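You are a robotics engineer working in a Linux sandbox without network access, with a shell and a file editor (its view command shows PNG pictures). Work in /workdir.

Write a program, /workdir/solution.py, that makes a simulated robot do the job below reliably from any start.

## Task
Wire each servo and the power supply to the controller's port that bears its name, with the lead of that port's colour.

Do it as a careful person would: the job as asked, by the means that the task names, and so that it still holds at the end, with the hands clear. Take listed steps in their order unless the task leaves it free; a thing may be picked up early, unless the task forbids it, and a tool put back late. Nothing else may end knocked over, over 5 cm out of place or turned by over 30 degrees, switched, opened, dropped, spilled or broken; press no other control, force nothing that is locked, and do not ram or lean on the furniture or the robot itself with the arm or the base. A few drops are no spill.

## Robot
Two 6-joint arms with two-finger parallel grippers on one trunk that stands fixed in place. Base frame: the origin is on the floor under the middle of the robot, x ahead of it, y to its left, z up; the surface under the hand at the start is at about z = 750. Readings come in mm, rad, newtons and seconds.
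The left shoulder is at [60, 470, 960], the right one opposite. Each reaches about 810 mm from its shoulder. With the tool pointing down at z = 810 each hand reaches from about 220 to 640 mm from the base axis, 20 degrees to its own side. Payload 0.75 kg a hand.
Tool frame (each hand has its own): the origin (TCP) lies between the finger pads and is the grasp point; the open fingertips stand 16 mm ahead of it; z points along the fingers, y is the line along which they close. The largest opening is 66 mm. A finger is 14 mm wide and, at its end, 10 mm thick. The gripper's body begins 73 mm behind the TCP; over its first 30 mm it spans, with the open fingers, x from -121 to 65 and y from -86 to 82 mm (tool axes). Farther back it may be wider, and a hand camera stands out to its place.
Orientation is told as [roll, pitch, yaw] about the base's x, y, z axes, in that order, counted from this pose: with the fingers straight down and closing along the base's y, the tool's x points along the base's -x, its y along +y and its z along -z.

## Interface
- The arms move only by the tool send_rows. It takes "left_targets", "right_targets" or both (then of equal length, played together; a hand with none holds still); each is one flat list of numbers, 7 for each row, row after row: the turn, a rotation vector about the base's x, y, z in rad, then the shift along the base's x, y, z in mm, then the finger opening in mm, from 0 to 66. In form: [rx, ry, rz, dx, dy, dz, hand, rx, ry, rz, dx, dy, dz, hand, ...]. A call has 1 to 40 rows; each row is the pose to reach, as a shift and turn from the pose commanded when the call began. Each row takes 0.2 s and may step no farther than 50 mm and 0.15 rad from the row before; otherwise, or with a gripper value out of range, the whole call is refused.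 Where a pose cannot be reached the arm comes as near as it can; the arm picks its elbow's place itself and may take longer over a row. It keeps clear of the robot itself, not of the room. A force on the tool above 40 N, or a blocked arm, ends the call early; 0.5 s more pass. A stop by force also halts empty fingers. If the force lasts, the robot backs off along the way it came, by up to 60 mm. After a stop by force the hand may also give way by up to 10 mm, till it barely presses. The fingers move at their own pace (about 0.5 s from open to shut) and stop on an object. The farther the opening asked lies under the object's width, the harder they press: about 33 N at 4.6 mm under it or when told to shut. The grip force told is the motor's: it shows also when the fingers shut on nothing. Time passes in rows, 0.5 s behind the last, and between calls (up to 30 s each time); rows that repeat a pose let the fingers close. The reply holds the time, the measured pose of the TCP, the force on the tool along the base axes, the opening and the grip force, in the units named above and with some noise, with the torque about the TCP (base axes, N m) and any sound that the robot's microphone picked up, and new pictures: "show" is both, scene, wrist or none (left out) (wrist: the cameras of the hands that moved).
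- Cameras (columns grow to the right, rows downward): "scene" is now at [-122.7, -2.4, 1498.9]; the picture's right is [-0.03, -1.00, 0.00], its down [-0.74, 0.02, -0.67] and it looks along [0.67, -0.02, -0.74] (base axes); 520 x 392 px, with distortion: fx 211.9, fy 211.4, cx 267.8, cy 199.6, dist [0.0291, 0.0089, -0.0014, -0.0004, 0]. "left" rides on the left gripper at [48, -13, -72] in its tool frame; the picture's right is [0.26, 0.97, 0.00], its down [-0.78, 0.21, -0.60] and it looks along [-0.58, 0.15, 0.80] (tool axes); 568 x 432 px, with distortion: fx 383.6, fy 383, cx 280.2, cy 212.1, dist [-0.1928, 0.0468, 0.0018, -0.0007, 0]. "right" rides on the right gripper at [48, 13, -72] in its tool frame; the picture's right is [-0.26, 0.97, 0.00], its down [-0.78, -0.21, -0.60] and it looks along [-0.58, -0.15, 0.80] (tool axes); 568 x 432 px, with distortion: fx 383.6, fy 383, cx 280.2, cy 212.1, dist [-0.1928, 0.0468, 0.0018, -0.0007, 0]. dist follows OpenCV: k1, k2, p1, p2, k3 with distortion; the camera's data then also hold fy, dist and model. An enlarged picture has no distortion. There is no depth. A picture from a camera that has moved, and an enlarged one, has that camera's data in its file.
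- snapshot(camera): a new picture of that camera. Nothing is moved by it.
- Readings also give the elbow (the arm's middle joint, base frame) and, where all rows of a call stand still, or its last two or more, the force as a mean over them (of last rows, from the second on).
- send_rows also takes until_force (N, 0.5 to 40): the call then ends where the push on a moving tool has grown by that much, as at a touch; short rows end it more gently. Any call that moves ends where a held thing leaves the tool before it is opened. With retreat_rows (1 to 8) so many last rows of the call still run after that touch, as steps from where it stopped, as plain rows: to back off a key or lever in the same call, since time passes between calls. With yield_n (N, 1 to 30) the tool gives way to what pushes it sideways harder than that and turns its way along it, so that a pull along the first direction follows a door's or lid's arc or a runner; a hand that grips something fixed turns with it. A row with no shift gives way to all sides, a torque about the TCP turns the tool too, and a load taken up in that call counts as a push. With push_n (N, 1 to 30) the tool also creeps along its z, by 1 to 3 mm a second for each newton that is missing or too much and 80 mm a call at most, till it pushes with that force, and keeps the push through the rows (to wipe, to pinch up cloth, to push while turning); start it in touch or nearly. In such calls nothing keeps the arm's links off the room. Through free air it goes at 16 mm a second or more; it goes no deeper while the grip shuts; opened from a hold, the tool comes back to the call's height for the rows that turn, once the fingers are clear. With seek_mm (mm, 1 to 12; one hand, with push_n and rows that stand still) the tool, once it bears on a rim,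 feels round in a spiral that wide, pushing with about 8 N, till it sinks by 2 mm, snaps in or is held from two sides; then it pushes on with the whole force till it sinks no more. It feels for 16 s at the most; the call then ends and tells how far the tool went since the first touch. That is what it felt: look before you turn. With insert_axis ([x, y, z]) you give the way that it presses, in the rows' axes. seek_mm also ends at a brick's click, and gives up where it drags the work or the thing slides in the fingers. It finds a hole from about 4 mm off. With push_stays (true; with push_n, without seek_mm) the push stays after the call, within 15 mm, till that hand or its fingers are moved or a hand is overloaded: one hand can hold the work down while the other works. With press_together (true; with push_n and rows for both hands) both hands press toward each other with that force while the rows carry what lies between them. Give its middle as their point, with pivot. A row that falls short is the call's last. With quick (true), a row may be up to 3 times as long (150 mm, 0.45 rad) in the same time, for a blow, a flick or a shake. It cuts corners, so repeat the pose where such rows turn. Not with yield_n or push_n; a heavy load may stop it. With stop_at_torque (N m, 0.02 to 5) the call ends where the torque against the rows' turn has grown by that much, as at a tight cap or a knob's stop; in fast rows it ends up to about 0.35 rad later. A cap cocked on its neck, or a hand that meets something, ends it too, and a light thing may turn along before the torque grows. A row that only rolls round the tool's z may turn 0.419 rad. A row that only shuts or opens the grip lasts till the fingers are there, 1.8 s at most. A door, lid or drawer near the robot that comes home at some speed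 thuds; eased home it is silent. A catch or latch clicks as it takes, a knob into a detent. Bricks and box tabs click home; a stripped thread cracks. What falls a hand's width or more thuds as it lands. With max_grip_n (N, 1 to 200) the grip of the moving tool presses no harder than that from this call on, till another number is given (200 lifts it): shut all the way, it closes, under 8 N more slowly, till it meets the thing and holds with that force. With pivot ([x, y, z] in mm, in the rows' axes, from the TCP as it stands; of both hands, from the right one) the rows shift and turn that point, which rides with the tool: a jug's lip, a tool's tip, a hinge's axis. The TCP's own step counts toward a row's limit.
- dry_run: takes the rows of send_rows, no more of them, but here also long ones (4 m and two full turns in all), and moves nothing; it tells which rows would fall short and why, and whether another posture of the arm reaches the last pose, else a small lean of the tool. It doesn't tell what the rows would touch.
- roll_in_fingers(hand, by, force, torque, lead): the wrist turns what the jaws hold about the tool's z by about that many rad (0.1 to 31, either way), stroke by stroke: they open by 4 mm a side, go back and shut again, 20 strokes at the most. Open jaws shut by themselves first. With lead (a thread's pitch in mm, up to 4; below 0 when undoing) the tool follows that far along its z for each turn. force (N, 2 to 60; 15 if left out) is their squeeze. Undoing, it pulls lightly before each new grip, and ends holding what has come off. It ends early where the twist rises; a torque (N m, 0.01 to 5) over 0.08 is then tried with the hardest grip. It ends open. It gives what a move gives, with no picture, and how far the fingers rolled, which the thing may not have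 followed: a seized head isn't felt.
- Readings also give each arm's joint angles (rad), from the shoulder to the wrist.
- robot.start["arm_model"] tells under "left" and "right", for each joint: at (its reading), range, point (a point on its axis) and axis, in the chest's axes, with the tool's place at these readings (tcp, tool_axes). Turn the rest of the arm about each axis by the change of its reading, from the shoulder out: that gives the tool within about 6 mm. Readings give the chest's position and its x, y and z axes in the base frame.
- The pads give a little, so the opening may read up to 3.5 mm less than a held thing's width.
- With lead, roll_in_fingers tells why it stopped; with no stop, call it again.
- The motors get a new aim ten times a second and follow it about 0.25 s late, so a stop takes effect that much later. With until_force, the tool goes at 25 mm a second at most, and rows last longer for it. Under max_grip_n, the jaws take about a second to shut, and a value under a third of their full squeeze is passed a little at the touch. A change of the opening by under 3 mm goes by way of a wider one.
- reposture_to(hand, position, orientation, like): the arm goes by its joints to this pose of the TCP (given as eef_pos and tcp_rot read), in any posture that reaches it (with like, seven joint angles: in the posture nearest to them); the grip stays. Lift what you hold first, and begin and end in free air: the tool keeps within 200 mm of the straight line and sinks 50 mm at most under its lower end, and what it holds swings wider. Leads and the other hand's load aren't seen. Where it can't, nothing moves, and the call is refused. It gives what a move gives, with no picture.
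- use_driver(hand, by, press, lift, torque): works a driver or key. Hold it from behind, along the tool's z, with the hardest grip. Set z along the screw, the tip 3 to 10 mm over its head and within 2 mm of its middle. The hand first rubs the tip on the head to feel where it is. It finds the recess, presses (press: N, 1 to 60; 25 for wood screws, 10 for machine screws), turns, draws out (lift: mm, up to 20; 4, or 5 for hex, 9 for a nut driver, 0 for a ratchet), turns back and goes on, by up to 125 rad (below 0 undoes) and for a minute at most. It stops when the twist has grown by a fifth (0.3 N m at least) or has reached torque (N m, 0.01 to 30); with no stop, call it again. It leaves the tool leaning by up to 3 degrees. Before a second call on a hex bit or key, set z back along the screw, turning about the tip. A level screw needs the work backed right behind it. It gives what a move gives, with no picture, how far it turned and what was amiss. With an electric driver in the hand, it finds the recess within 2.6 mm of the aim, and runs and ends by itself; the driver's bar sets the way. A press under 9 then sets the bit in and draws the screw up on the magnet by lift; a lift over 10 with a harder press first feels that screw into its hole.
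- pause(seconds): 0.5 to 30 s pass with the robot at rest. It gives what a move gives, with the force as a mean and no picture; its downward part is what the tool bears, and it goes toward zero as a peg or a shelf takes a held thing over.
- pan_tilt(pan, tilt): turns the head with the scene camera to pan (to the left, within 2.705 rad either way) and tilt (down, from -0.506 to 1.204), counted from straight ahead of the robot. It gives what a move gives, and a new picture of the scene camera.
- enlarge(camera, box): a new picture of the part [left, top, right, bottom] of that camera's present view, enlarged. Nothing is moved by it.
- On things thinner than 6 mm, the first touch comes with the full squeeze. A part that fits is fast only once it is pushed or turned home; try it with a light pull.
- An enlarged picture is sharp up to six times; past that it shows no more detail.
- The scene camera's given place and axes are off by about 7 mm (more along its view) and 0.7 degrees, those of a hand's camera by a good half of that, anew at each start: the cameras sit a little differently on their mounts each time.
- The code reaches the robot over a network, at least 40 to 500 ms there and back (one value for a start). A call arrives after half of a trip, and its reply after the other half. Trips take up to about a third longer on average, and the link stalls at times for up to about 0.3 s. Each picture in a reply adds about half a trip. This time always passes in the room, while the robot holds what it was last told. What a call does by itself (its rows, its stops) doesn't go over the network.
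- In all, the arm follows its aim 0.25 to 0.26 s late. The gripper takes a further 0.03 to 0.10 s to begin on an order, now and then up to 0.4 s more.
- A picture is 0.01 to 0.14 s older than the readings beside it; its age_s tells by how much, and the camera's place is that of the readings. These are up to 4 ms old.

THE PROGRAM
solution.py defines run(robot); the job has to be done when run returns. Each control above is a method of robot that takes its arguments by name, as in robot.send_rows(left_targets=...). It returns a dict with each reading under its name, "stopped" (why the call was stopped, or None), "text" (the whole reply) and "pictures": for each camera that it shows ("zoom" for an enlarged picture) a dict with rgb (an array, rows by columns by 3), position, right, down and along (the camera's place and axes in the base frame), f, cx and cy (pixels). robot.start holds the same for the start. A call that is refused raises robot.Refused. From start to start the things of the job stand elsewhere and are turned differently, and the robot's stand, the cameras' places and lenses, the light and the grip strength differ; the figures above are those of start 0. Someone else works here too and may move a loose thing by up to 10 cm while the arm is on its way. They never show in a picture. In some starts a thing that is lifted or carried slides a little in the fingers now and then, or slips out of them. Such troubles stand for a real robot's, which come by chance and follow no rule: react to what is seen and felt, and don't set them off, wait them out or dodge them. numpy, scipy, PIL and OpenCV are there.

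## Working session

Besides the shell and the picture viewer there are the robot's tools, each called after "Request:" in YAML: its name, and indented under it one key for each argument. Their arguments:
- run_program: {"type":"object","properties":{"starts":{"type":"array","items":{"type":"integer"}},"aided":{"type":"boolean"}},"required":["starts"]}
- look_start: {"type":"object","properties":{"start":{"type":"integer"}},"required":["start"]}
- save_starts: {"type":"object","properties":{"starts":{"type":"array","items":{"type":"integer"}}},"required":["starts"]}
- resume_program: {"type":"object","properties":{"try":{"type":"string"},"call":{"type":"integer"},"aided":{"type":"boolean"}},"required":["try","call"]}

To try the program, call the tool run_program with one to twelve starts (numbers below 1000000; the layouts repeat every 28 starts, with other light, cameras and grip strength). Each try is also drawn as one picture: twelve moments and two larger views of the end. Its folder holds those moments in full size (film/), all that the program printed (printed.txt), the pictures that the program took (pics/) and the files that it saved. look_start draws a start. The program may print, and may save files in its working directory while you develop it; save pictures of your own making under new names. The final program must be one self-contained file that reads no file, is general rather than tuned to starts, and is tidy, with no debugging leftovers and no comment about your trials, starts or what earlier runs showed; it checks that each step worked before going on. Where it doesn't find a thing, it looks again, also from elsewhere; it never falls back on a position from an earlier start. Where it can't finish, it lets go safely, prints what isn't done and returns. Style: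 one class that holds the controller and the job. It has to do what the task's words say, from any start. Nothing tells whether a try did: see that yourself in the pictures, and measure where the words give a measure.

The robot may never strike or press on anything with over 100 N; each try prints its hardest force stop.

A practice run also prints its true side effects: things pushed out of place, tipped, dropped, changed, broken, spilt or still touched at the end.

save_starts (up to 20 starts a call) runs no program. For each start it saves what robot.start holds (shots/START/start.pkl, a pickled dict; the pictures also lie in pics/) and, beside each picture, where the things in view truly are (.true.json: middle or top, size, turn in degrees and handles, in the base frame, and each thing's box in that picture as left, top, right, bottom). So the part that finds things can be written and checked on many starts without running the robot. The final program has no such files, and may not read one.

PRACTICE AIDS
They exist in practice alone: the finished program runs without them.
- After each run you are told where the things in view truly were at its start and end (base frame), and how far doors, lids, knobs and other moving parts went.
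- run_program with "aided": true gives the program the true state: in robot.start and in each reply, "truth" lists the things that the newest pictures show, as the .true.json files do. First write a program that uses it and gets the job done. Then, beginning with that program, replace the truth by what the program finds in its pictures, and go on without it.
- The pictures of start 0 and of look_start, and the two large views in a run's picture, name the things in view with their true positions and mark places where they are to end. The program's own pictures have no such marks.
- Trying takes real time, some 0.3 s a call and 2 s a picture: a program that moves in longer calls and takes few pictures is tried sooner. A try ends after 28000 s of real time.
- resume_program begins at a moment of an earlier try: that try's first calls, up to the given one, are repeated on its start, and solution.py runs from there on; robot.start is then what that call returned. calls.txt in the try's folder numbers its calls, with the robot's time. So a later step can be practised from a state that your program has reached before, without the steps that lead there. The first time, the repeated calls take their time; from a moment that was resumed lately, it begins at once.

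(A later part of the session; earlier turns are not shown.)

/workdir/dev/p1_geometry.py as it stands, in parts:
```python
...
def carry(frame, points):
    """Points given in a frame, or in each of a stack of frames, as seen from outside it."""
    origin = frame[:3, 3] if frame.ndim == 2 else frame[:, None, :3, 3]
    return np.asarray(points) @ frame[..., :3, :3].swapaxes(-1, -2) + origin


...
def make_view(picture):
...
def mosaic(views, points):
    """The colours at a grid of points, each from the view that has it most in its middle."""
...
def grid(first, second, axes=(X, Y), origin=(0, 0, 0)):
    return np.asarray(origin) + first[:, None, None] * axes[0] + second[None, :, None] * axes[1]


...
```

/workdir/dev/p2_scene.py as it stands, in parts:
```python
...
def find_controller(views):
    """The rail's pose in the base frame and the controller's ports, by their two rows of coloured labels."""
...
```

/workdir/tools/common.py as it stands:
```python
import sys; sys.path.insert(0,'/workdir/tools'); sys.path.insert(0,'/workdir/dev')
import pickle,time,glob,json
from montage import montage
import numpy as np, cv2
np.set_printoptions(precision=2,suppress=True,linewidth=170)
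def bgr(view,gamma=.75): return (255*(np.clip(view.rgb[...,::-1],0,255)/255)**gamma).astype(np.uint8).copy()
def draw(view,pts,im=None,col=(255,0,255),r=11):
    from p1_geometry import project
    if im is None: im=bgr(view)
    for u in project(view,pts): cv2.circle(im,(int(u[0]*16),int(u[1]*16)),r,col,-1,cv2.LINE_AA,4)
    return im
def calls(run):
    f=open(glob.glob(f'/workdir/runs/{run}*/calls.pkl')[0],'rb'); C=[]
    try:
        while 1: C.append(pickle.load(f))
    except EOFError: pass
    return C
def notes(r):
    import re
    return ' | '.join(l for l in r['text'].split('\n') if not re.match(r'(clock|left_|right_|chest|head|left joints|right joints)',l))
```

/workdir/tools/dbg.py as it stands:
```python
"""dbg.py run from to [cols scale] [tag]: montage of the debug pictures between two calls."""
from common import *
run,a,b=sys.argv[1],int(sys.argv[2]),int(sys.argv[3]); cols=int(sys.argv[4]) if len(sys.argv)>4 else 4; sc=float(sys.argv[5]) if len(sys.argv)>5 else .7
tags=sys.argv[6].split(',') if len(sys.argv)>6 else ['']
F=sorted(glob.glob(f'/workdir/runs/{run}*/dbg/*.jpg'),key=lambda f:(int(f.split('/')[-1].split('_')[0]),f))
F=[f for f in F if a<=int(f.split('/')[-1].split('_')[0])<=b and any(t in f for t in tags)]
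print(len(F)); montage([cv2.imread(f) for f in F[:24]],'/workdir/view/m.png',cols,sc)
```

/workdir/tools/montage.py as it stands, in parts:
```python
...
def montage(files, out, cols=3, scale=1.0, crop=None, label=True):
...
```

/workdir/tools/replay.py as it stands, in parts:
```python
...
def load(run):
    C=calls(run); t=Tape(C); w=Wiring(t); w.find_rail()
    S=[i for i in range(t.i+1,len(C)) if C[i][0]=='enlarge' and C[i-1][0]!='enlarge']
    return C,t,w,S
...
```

View /workdir/view/m.png

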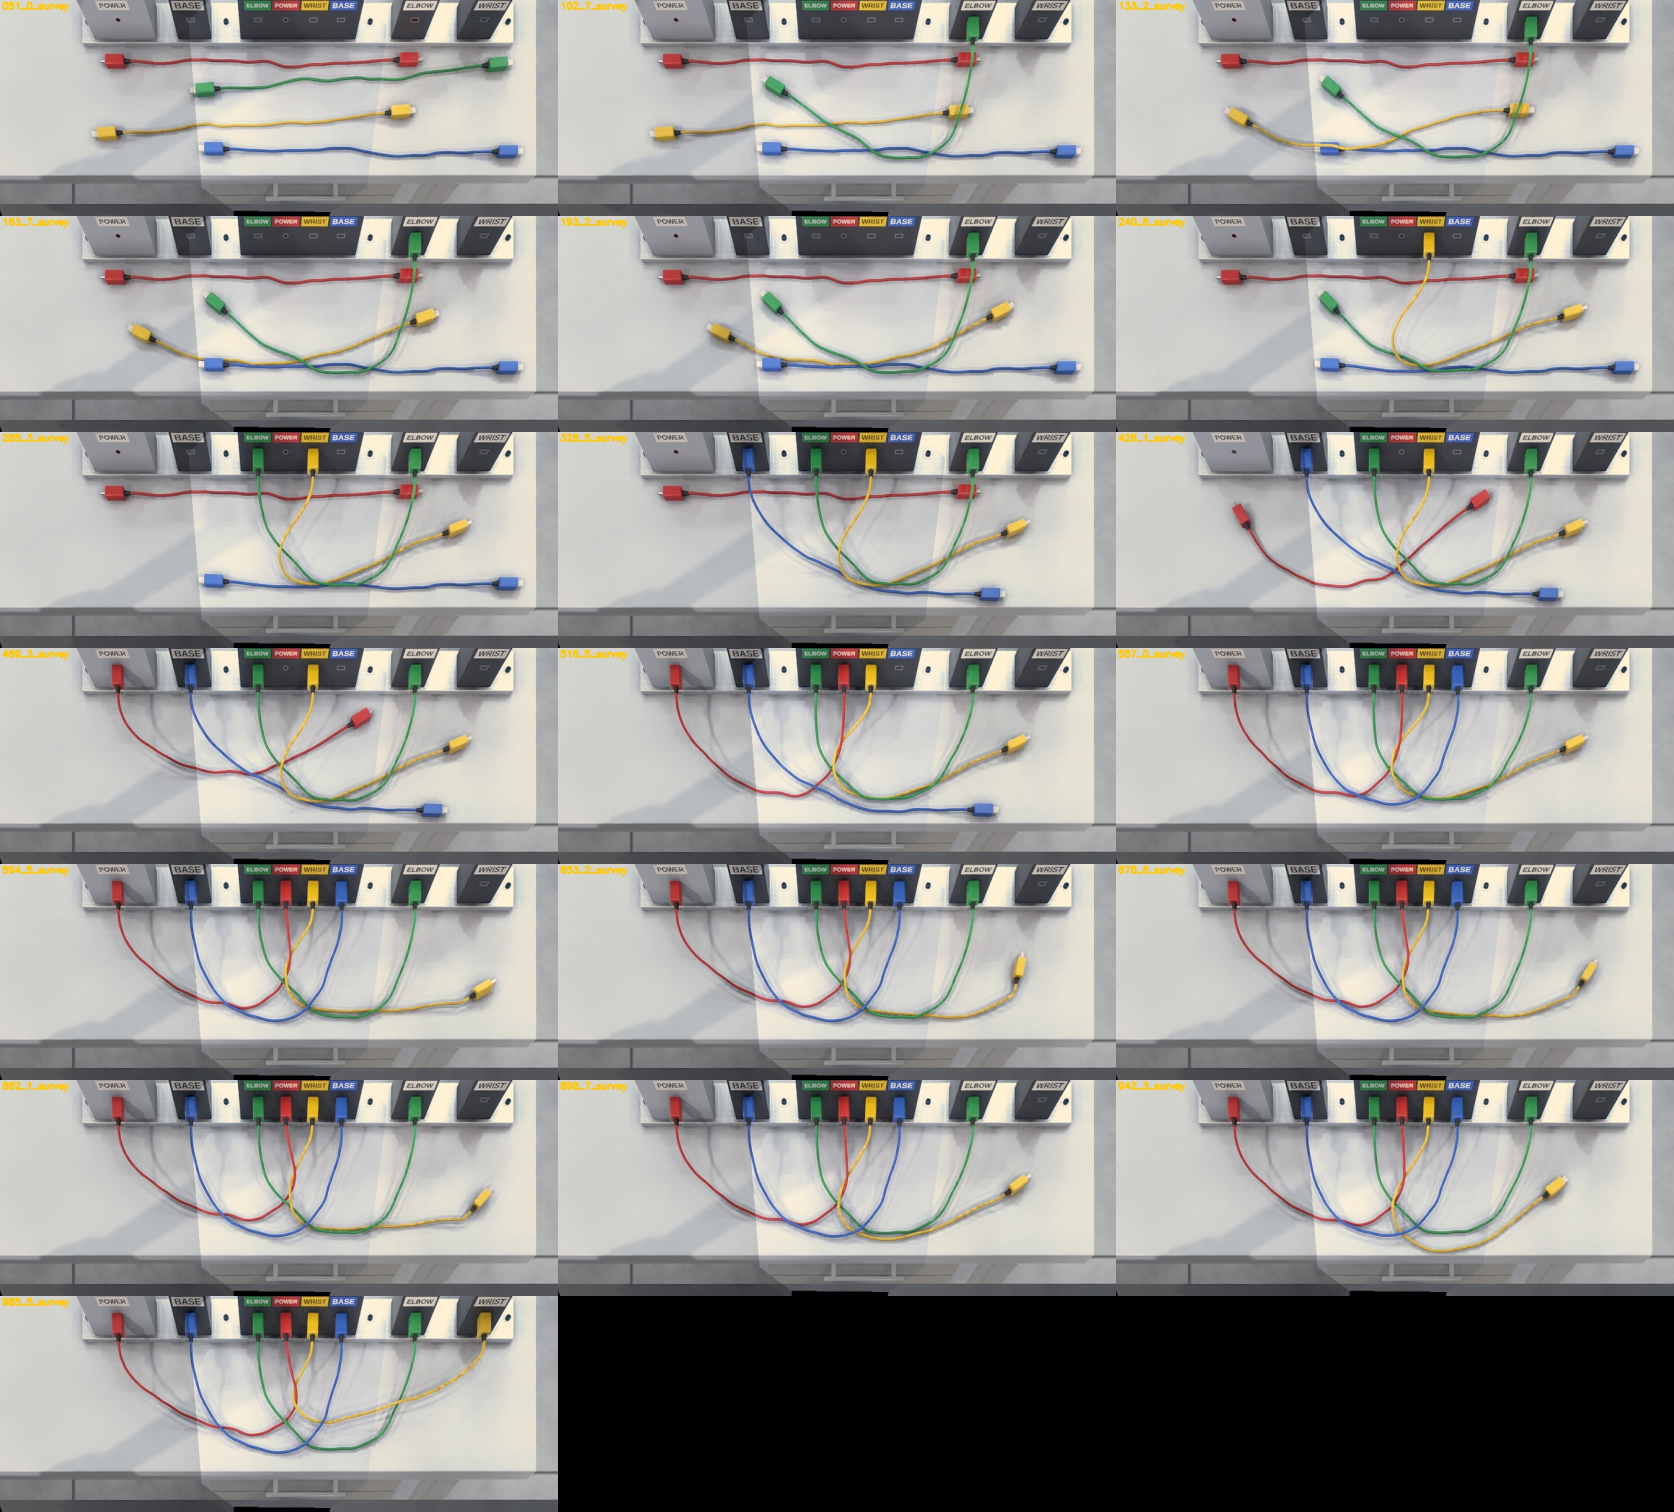

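```bash
cd /workdir && ls -l --time-style=full-iso runs/01[56]*/calls.pkl runs/01[56]*/dbg/0[0-2]*fingers* | awk '{print $7,$9}' | cut -c1-8,19-; echo; awk -F'[][]' '$2>=362 && $2<=376' runs/016_start5/out.txt | cut -c1-200; echo; awk -F'[][]' '$2>=656 && $2<=670' runs/016_start5/out.txt | cut -c1-200; echo;  awk -F'[][]' '$2>=76 && $2<=90' runs/016_start7/out.txt | cut -c1-220; grep -n "passed its limit" runs/016_start3/out.txt | cut -c1-200
```

```text
13:33:56 runs/015_start4/calls.pkl
13:12:28 runs/015_start4/dbg/014_0_fingers.jpg
14:12:41 runs/016_start3/calls.pkl
13:35:54 runs/016_start3/dbg/014_0_fingers.jpg
14:04:58 runs/016_start5/calls.pkl
13:35:52 runs/016_start5/dbg/014_0_fingers.jpg
13:54:34 runs/016_start7/calls.pkl
13:35:55 runs/016_start7/dbg/014_0_fingers.jpg

[363]   held [-5.6 -1.1 13.4] [ 1.8 31.4  0.8] 40 0.89 at [-30.  275.7  45.9] w 14.9
[363]   learn left 33 1.0 [-0.   0.   0.  -1.2  0.   0.1] sd [0.5 0.5 0.5 1.5 1.5 1.5] True
[368]    run_up left [-37.3 276.9  54.9] gain 0.5 miss [-0.1 -0.6 -0.4  3.7 -0.5  2.7] F [-16.9, 7.4, 7.0]
[369]    NOTE: the left tool went since the first touch: [10.0, -3.0, 6.9] | heard: snap | stopped in row 2 (left hand): it sank and bears again, or is held from two sides;  [-4.0, 1.5, 0.7]
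[369]   pushed [-20.3 273.3  49.5] [-4.   1.5  0.7]
[372]   held [-5.8 -1.  13.2] [ 1.6 30.3  1.8] 38 0.84 at [-20.4 273.7  49.7] w 15.1
[372]   pulled; short 5.81 [4.6, -2.1, 0.6]
[373]    NOTE: heard: pop [4.2, -3.8, -3.5]
[375]   held [-5.6 -1.  13.2] [ 0.8 30.   1.6] 40 0.89 at [-48.  274.1  45.2] w 15.1
[376]    go left [-60.1 276.5  54.8] n 0 miss [-0.1 -0.1  0.1  1.1 -1.2  0.4] F [4.6, -4.0, -3.7]

[656]    option drag_cable yellow [-102.4 -261.4] right (0, 0, 0, 'pinch') 8.71
[656] STEP drag_cable right yellow [-144.6 -248.3    2.2] -> -280.4 (0, 0, 0, 'pinch') 8.71 [ 0.9 55.   0. ] t 1146.9
[657]    go right [-144.6 -248.3  145. ] n 0 miss [ 1.3 -0.5  0.1  1.5  4.1  0.3] F [-4.1, -3.6, 0.9]
[659]    go right [-144.6 -248.3   73. ] n 1 miss [-0.1  0.  -0.   0.8 -0.6  0.6] F [1.0, 1.2, 1.4]
[661]   see yellow [-102.4 -261.4    6.4] [ 92.2   0.  -10.9] 0 0.0
[664]    option drag_cable yellow [-102.4 -261.4] right (0, 0, 0, 'pinch') 8.7
[665]    go right [-145.1 -248.8   73. ] n 0 miss [-0.  -0.2 -0.1  0.5  0.4  1.1] F [1.9, 1.6, 2.2]
[665] DO drag_cable right yellow [-145.1 -248.8    4.8] -> -280.4 (0, 0, 0, 'pinch') 8.7 [10.4 54.   0. ]
[666]    run_up right [-145.1 -248.8   29. ] gain 1 miss [-0.2  0.1 -0.  -0.6 -0.2 -1.6] F [1.3, -0.1, 3.2]
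[667]    go right [-145.1 -248.8   15. ] n 0 miss [ 0.5 -0.4  0.1  1.   1.4 -0.6] F [-3.2, -2.8, 8.1]
[668]    NOTE: stopped in row 1 (right hand): the force on the tool passed its limit at 40 N (the readings are from after the stop);  [-0.4, 0.1, 0.1]
[668]   pinched 12.1
[670] TROUBLE the fingers did not shut on the yellow cable alone

[77]    go right [ -51.9 -175.5   57.3] n 1 miss [-0.2  0.2  0.2 -0.6 -1.7  0.9] F [-2.7, -1.2, 1.1]
[78]    run_up right [ -39.9 -175.5   57.3] gain 1 miss [-0.4  0.5 -0.  -0.   0.7 -1.3] F [-6.4, -8.1, 0.9]
[80]   held [-0.  -0.2 11.5] [-0.1 16.9  0.7] 39 1.0 at [ -36.4 -176.2   47.8] w 14.8
[80]   learn right 92 1.0 [-0.1  0.5 -0.  -0.  -0.1  0.1] sd [0.5 0.5 0.5 1.5 1.5 1.5] True
[81]    run_up right [ -33.  -175.5   57.2] gain 1 miss [ 0.  -0.  -0.1 -0.1 -0.6  0.2] F [-7.6, -8.6, 0.2]
[83]   held [-0.1 -0.2 11.5] [-0.  17.1  0.8] 38 1.0 at [ -29.3 -175.1   46.1] w 14.8
[83]   learn right 68 1.0 [-0.1  0.4  0.   0.   0.   0.2] sd [0.5 0.5 0.5 1.5 1.5 1.5] True
[84]    run_up right [ -29.1 -175.8   57.4] gain 1 miss [ 0.1 -0.3 -0.1 -0.3  0.6  0.4] F [-7.6, -7.3, 0.9]
[85]    NOTE: the right tool went since the first touch: [6.9, -0.4, 0.4] | heard: snap | stopped in row 2 (right hand): the force on the tool passed its limit at 40 N (the readings are from after the stop);  [-3.2, -3.1
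[85]   pushed [ -12.8 -174.9   45.4] [-3.2 -3.1  3.9]
[88]   held [-0.2 -0.3 11.5] [-0.5 17.1  0.6] 32 0.91 at [ -12.9 -175.2   45.5] w 14.8
[88]   pulled; short -1.71 [6.3, 6.4, 2.9]
827:[1121]    NOTE: stopped in row 1 (right hand): the force on the tool passed its limit at 40 N (the readings are from after the stop);  [-1.4, -1.3, 0.5]
```

```bash
cd /workdir/tools && grep -E "held|closed" ../runs/016_start5/out.txt | awk -F'[][]' '$2>=335 && $2<=412' | cut -c1-130; python3 dbg.py 016_start5 345 373 3 0.9 held,learn
```

```text
[347]   closed 15.0 before [-0.7 -0.2 15.5] [29.1 17.6 47.1]
[351]   held [-3.7 -0.9 13.4] [-0.6 24.2 -3. ] 31 0.66 at [-43.5 283.5  36.4] w 15.0
[351]   held [-5.5 -1.2 13.5] [ 2.5 32.   0.2] 41 0.91 at [-42.3 284.5  37.4] w 15.0
[356]   held [-5.6 -1.1 13.4] [ 2.6 31.9  0.8] 38 0.84 at [-67.2 276.4  83.5] w 15.0
[360]   held [-5.6 -1.1 13.4] [ 2.2 31.7  0.9] 42 0.93 at [-36.9 274.9  46.3] w 14.9
[363]   held [-5.6 -1.1 13.4] [ 1.8 31.4  0.8] 40 0.89 at [-30.  275.7  45.9] w 14.9
[369]    NOTE: the left tool went since the first touch: [10.0, -3.0, 6.9] | heard: snap | stopped in row 2 (left hand): it sank a
[372]   held [-5.8 -1.  13.2] [ 1.6 30.3  1.8] 38 0.84 at [-20.4 273.7  49.7] w 15.1
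[375]   held [-5.6 -1.  13.2] [ 0.8 30.   1.6] 40 0.89 at [-48.  274.1  45.2] w 15.1
[380]   held [-5.7 -1.1 13.2] [ 0.4 29.9  1.3] 39 0.87 at [-36.8 275.   46.3] w 15.1
[383]   held [-5.7 -1.1 13.1] [ 0.  29.6  1. ] 39 0.87 at [-30.1 275.   46.1] w 15.1
[387]    NOTE: the left tool went since the first touch: [10.0, -2.8, 5.5] | heard: snap | stopped in row 2 (left hand): it sank a
[390]   held [-5.8 -1.  12.9] [ 0.3 28.5  1.7] 40 0.89 at [-20.6 273.4  49.8] w 15.2
[393]   held [-5.7 -1.  13. ] [ 0.5 28.2  1.7] 41 0.91 at [-48.  274.9  45. ] w 15.2
[398]   held [-5.8 -1.  13. ] [ 0.3 28.   1.5] 38 0.84 at [-36.1 274.4  46.3] w 15.1
[401]   held [-5.7 -1.  13. ] [ 0.1 27.6  1.6] 38 0.84 at [-30.  275.1  46.3] w 15.1
[405]    NOTE: the left tool went since the first touch: [10.2, -3.0, 5.5] | heard: snap | stopped in row 2 (left hand): it sank a
[408]   held [-5.7 -1.  12.9] [-0.1 26.5  1.3] 37 0.82 at [-20.1 273.6  49.3] w 15.1
[411]   held [-5.6 -1.  12.9] [ 0.1 26.5  1.3] 42 0.93 at [-48.6 274.5  44.1] w 15.1
9
```

View /workdir/view/m.png

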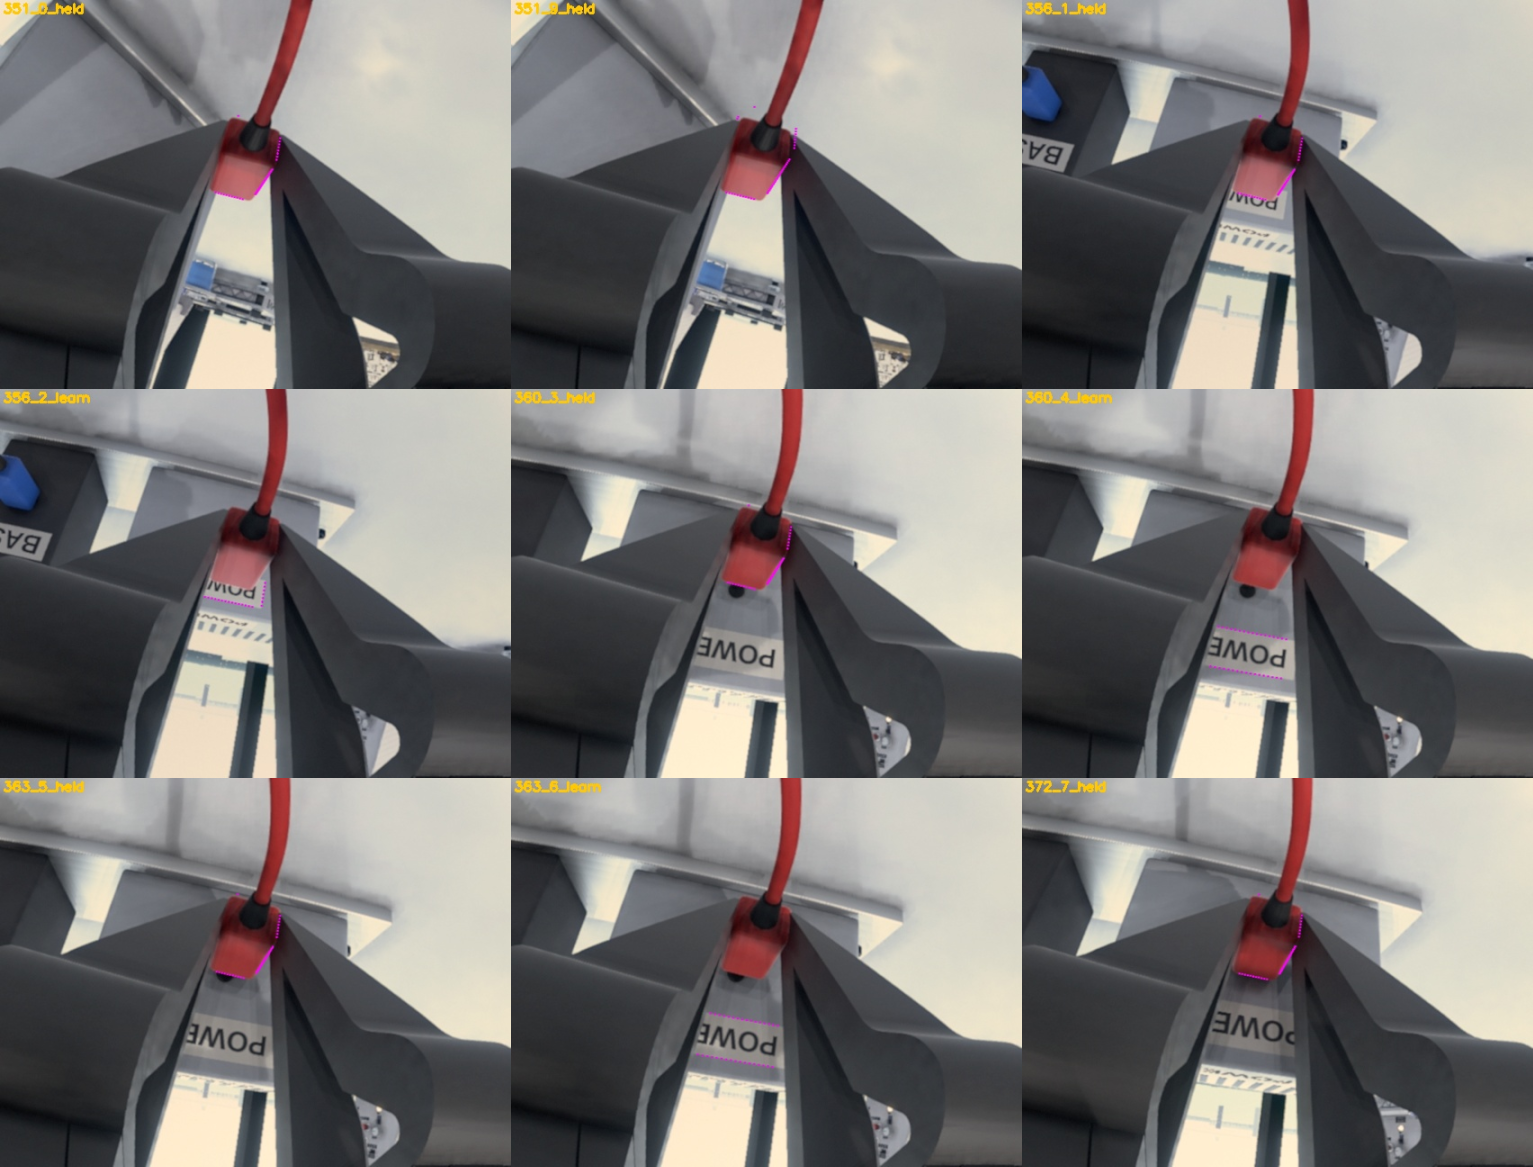

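```bash
cd /workdir/tools && cat > t17.py <<'E'
from common import *
import re
for d in sorted(glob.glob('/workdir/runs/01[2456]*/')):
    L=open(d+'out.txt').read().splitlines(); out=[]
    for i,l in enumerate(L):
        if 'pulled; short' in l:
            h=L[i-1]; v=re.findall(r'\[([^\]]*)\]',h); hand=[x for x in L[:i] if ' go ' in x][-1].split()[2][0]
            p=[float(x) for x in v[1].split()]; a=[float(x) for x in v[2].split()]; at=[float(x) for x in v[3].split()]
            out.append('%s y%.1f r%.0f,%.0f n%s s%.1f z%.1f'%(hand,p[1],a[0],a[2],h.split('] ')[3].split()[0],float(l.split()[3]),at[2]-46.2))
    print(d.split('/')[-2],' | '.join(out))
C=calls('013'); print(C[0][2].keys(), C[0][2].get('pictures',{}).keys())
E
python3 t17.py; cat common.py; cat order28.py
```

```text
012_start0 r y-0.0 r-2,-0 n42 s11.5 z-1.6 | l y-0.1 r-1,-0 n32 s0.3 z0.6 | l y-0.1 r0,-0 n39 s0.6 z1.0 | l y1.8 r-1,4 n24 s0.8 z1.8 | r y0.0 r-1,-1 n46 s8.2 z-3.7 | r y0.1 r-0,0 n35 s-0.3 z0.6 | r y-0.1 r-0,-0 n29 s-0.6 z0.3 | r y-0.0 r-1,2 n40 s-1.5 z-0.7 | r y-0.0 r0,-0 n35 s-0.3 z0.3 | l y0.3 r1,-0 n24 s-0.1 z-0.2 | l y0.6 r0,0 n19 s-0.8 z-1.2 | r y-0.1 r-2,-0 n42 s-0.9 z-0.8 | r y0.1 r-1,-0 n37 s0.5 z0.5 | l y-0.1 r-0,-0 n38 s0.4 z0.7
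014_start1 l y0.1 r0,0 n41 s0.8 z0.8 | r y0.1 r0,-0 n50 s0.5 z1.1 | l y-0.0 r-0,-0 n41 s0.0 z0.8 | l y0.1 r1,0 n39 s-0.3 z0.4 | l y0.0 r-0,0 n36 s0.5 z0.5 | r y-0.2 r-0,-0 n34 s-0.7 z-0.3 | l y1.1 r1,1 n27 s1.6 z-0.7 | l y0.0 r-0,0 n38 s-0.4 z0.0 | l y-0.1 r0,1 n35 s0.2 z-0.9 | r y0.4 r-11,-12 n38 s1.4 z7.1 | r y-0.2 r-0,0 n45 s-0.0 z-0.2 | r y0.1 r-0,-0 n50 s0.5 z0.7 | l y0.3 r0,1 n37 s-0.4 z-0.5
014_start2 l y-0.2 r-1,-0 n53 s0.6 z0.8 | l y-0.1 r-1,0 n30 s-0.1 z0.9 | l y-0.1 r-0,-0 n53 s0.7 z1.1 | r y-0.1 r-0,1 n31 s-0.6 z0.2 | r y-0.4 r-1,0 n30 s-0.9 z0.1 | r y-0.1 r0,-0 n36 s0.7 z1.0 | l y0.5 r0,-1 n12 s0.2 z-0.4 | l y0.1 r-0,-1 n23 s1.3 z-1.1
014_start3 r y0.2 r-0,0 n48 s0.2 z0.8 | r y0.2 r-0,0 n36 s0.4 z0.3 | l y0.1 r-1,-0 n30 s-1.2 z-0.3 | r y0.1 r-2,0 n51 s0.7 z0.6 | r y0.1 r1,0 n44 s0.2 z0.9 | r y0.1 r-1,-0 n37 s1.3 z0.6 | l y-0.0 r0,-0 n41 s-0.0 z0.4 | l y0.4 r0,-0 n27 s-1.5 z-0.4
014_start4 r y-0.3 r-2,-0 n36 s-0.6 z-0.2 | l y0.0 r0,1 n38 s0.6 z0.6 | l y-0.0 r-0,-0 n39 s-0.1 z-0.3 | l y0.1 r-0,0 n33 s0.2 z0.5 | l y0.5 r1,3 n47 s0.8 z0.7 | r y-0.3 r-0,0 n30 s-1.0 z-0.2 | r y0.1 r-1,-0 n42 s0.2 z0.6
015_start4 r y-0.4 r-0,0 n29 s-0.9 z0.4 | l y0.0 r0,0 n40 s10.0 z-6.2 | l y0.0 r0,1 n36 s1.0 z1.6 | l y0.5 r0,2 n36 s-0.1 z0.4 | l y0.2 r-0,-0 n40 s0.1 z0.3 | l y0.1 r-0,-0 n36 s0.5 z0.5 | r y0.1 r1,0 n47 s0.7 z0.7 | r y-0.4 r0,0 n28 s-1.2 z-0.4 | r y0.1 r-0,-0 n43 s0.4 z0.5
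016_start3 r y-0.1 r-2,-0 n42 s0.7 z1.1 | r y-0.1 r1,0 n37 s-0.0 z1.3 | l y0.1 r0,-0 n31 s0.1 z1.1 | r y-0.6 r-6,-2 n33 s-0.5 z-0.1 | r y0.1 r2,0 n38 s1.3 z1.1 | r y0.2 r1,2 n33 s-0.5 z0.6 | l y0.0 r-1,0 n32 s-1.3 z0.2
016_start5 r y0.0 r2,1 n30 s-0.4 z0.3 | r y0.1 r0,-0 n38 s1.5 z1.6 | l y0.3 r-0,-0 n30 s-1.6 z0.5 | l y0.3 r0,-0 n31 s-1.0 z0.1 | l y-1.0 r2,2 n38 s5.8 z3.5 | l y-1.0 r0,2 n40 s6.0 z3.6 | l y-1.0 r-0,1 n37 s5.5 z3.1 | l y0.0 r-0,-1 n41 s0.5 z0.6 | r y0.1 r-0,-0 n47 s1.0 z1.2 | r y0.7 r-6,-2 n45 s2.3 z1.6 | r y0.2 r0,0 n50 s0.5 z1.0
016_start7 r y-0.3 r-0,1 n32 s-1.7 z-0.7 | l y-0.2 r-1,-1 n51 s1.1 z1.3 | l y0.0 r-1,-0 n34 s-0.0 z0.5 | l y0.4 r-0,-1 n31 s-1.4 z-0.3 | l y0.1 r0,-0 n40 s0.3 z1.1 | l y-0.1 r-2,-0 n39 s0.6 z1.2 | l y0.1 r-1,-0 n32 s-0.2 z1.0 | r y-0.3 r-6,-2 n41 s-0.7 z0.2
import sys; sys.path.insert(0,'/workdir/tools'); sys.path.insert(0,'/workdir/dev')
import pickle,time,glob,json
from montage import montage
import numpy as np, cv2
np.set_printoptions(precision=2,suppress=True,linewidth=170)
def bgr(view,gamma=.75): return (255*(np.clip(view.rgb[...,::-1],0,255)/255)**gamma).astype(np.uint8).copy()
def draw(view,pts,im=None,col=(255,0,255),r=11):
    from p1_geometry import project
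    if im is None: im=bgr(view)
    for u in project(view,pts): cv2.circle(im,(int(u[0]*16),int(u[1]*16)),r,col,-1,cv2.LINE_AA,4)
    return im
def calls(run):
    f=open(glob.glob(f'/workdir/runs/{run}*/calls.pkl')[0],'rb'); C=[]
    try:
        while 1: C.append(pickle.load(f))
    except EOFError: pass
    return C
def notes(r):
    import re
    return ' | '.join(l for l in r['text'].split('\n') if not re.match(r'(clock|left_|right_|chest|head|left joints|right joints)',l))
"""Offline: draws the predicted order on some layouts, from true plug poses."""
from common import *
import devlog; devlog.log=lambda *a:None
from p4_job import *
def mk(y,c,port,pale=False): return Record(y=y,colour=c,port=port,round=c=='red',pale=pale,taken=False,short=None)
for n in [int(a) for a in sys.argv[1:]] or range(28):
    st=pickle.load(open(f'/workdir/shots/{n}/start.pkl','rb'))
    T=json.load(open(f'/workdir/shots/{n}/pics/000_scene.true.json'))['things']
    r,_=find_controller([make_view(st['pictures']['scene'])]); fx=min((423.6,473.6,523.6),key=lambda x:abs(x-r[0,3])); fy=min((-90,-40,10,60,110),key=lambda y:abs(y-r[1,3]))
    S=[mk(63,'green',1),mk(21,'red',1),mk(-21,'yellow',1),mk(-63,'blue',1),mk(275.6,'red',0,True),mk(165.6,'blue',0),mk(-175.2,'green',0),mk(-279.6,'yellow',0)]
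    L=[Record(colour=t['name'].split()[0],pose=pose(turn(np.radians(t['yaw']+90)*Z),np.array(t['centre'])-(fx,fy,749.5))) for t in T if t['name'].endswith(' plug')]
    leads={}
    for c in HUES:
        P=sorted([p for p in L if p.colour==c],key=lambda p:p.pose[1,3]); SS=sorted([s for s in S if s.colour==c],key=lambda s:s.y)
        for p,s in zip(P,SS): p.socket=s
        leads[c]=cable_path(P[0].pose,P[1].pose)[0]
    out=[];t0=time.time()
    while L:
        o=outlook(L,S,leads); p=L.pop(int(np.argmin(o))); p.socket.taken=True
        if not out: out.append('%.1f (%.1fs)'%(min(o),time.time()-t0))
        m=[q for q in L if q.colour==p.colour]
        if m: m[0].pose=towed(m[0].pose,p.socket)
        leads[p.colour]=cable_path(*([q.pose for q in m]+[socket_pose(s) for s in S if s.taken and s.colour==p.colour]))[0]
        out.append(p.colour[0]+('P' if p.socket.port else 'D')+'(%d,%d)'%tuple(p.pose[:2,3]))
    print(n,*out)Traceback (most recent call last):
  File "/workdir/tools/t17.py", line 11, in <module>
    C=calls('013'); print(C[0][2].keys(), C[0][2].get('pictures',{}).keys())
  File "/workdir/tools/common.py", line 13, in calls
    f=open(glob.glob(f'/workdir/runs/{run}*/calls.pkl')[0],'rb'); C=[]
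           ~~~~~~~~~~~~~~~~~~~~~~~~~~~~~~~~~~~~~~~~~~~~^^^
IndexError: list index out of range
```

```bash
cd /workdir/tools && cat > t18.py <<'E'
from common import *
import devlog; devlog.log=lambda *a:None
from p4_job import *
ims=[]
for n in range(28):
    st=pickle.load(open(f'/workdir/shots/{n}/start.pkl','rb'))
    v=make_view(st['pictures']['scene'])
    r,_=find_controller([v])
    T=json.load(open(f'/workdir/shots/{n}/pics/000_scene.true.json'))['things']
    m=mosaic([v],carry(r,grid(np.arange(60.,-300,-1),np.arange(600.,-600,-1))))
    m=bgr(Record(rgb=m)); m[60+215,::8]=(0,0,255); cv2.putText(m,str(n),(5,30),0,1,(0,0,255),2); ims.append(m)
montage(ims,'/workdir/view/m.png',4,0.36)
E
python3 t18.py
```

```text
(no output)
```

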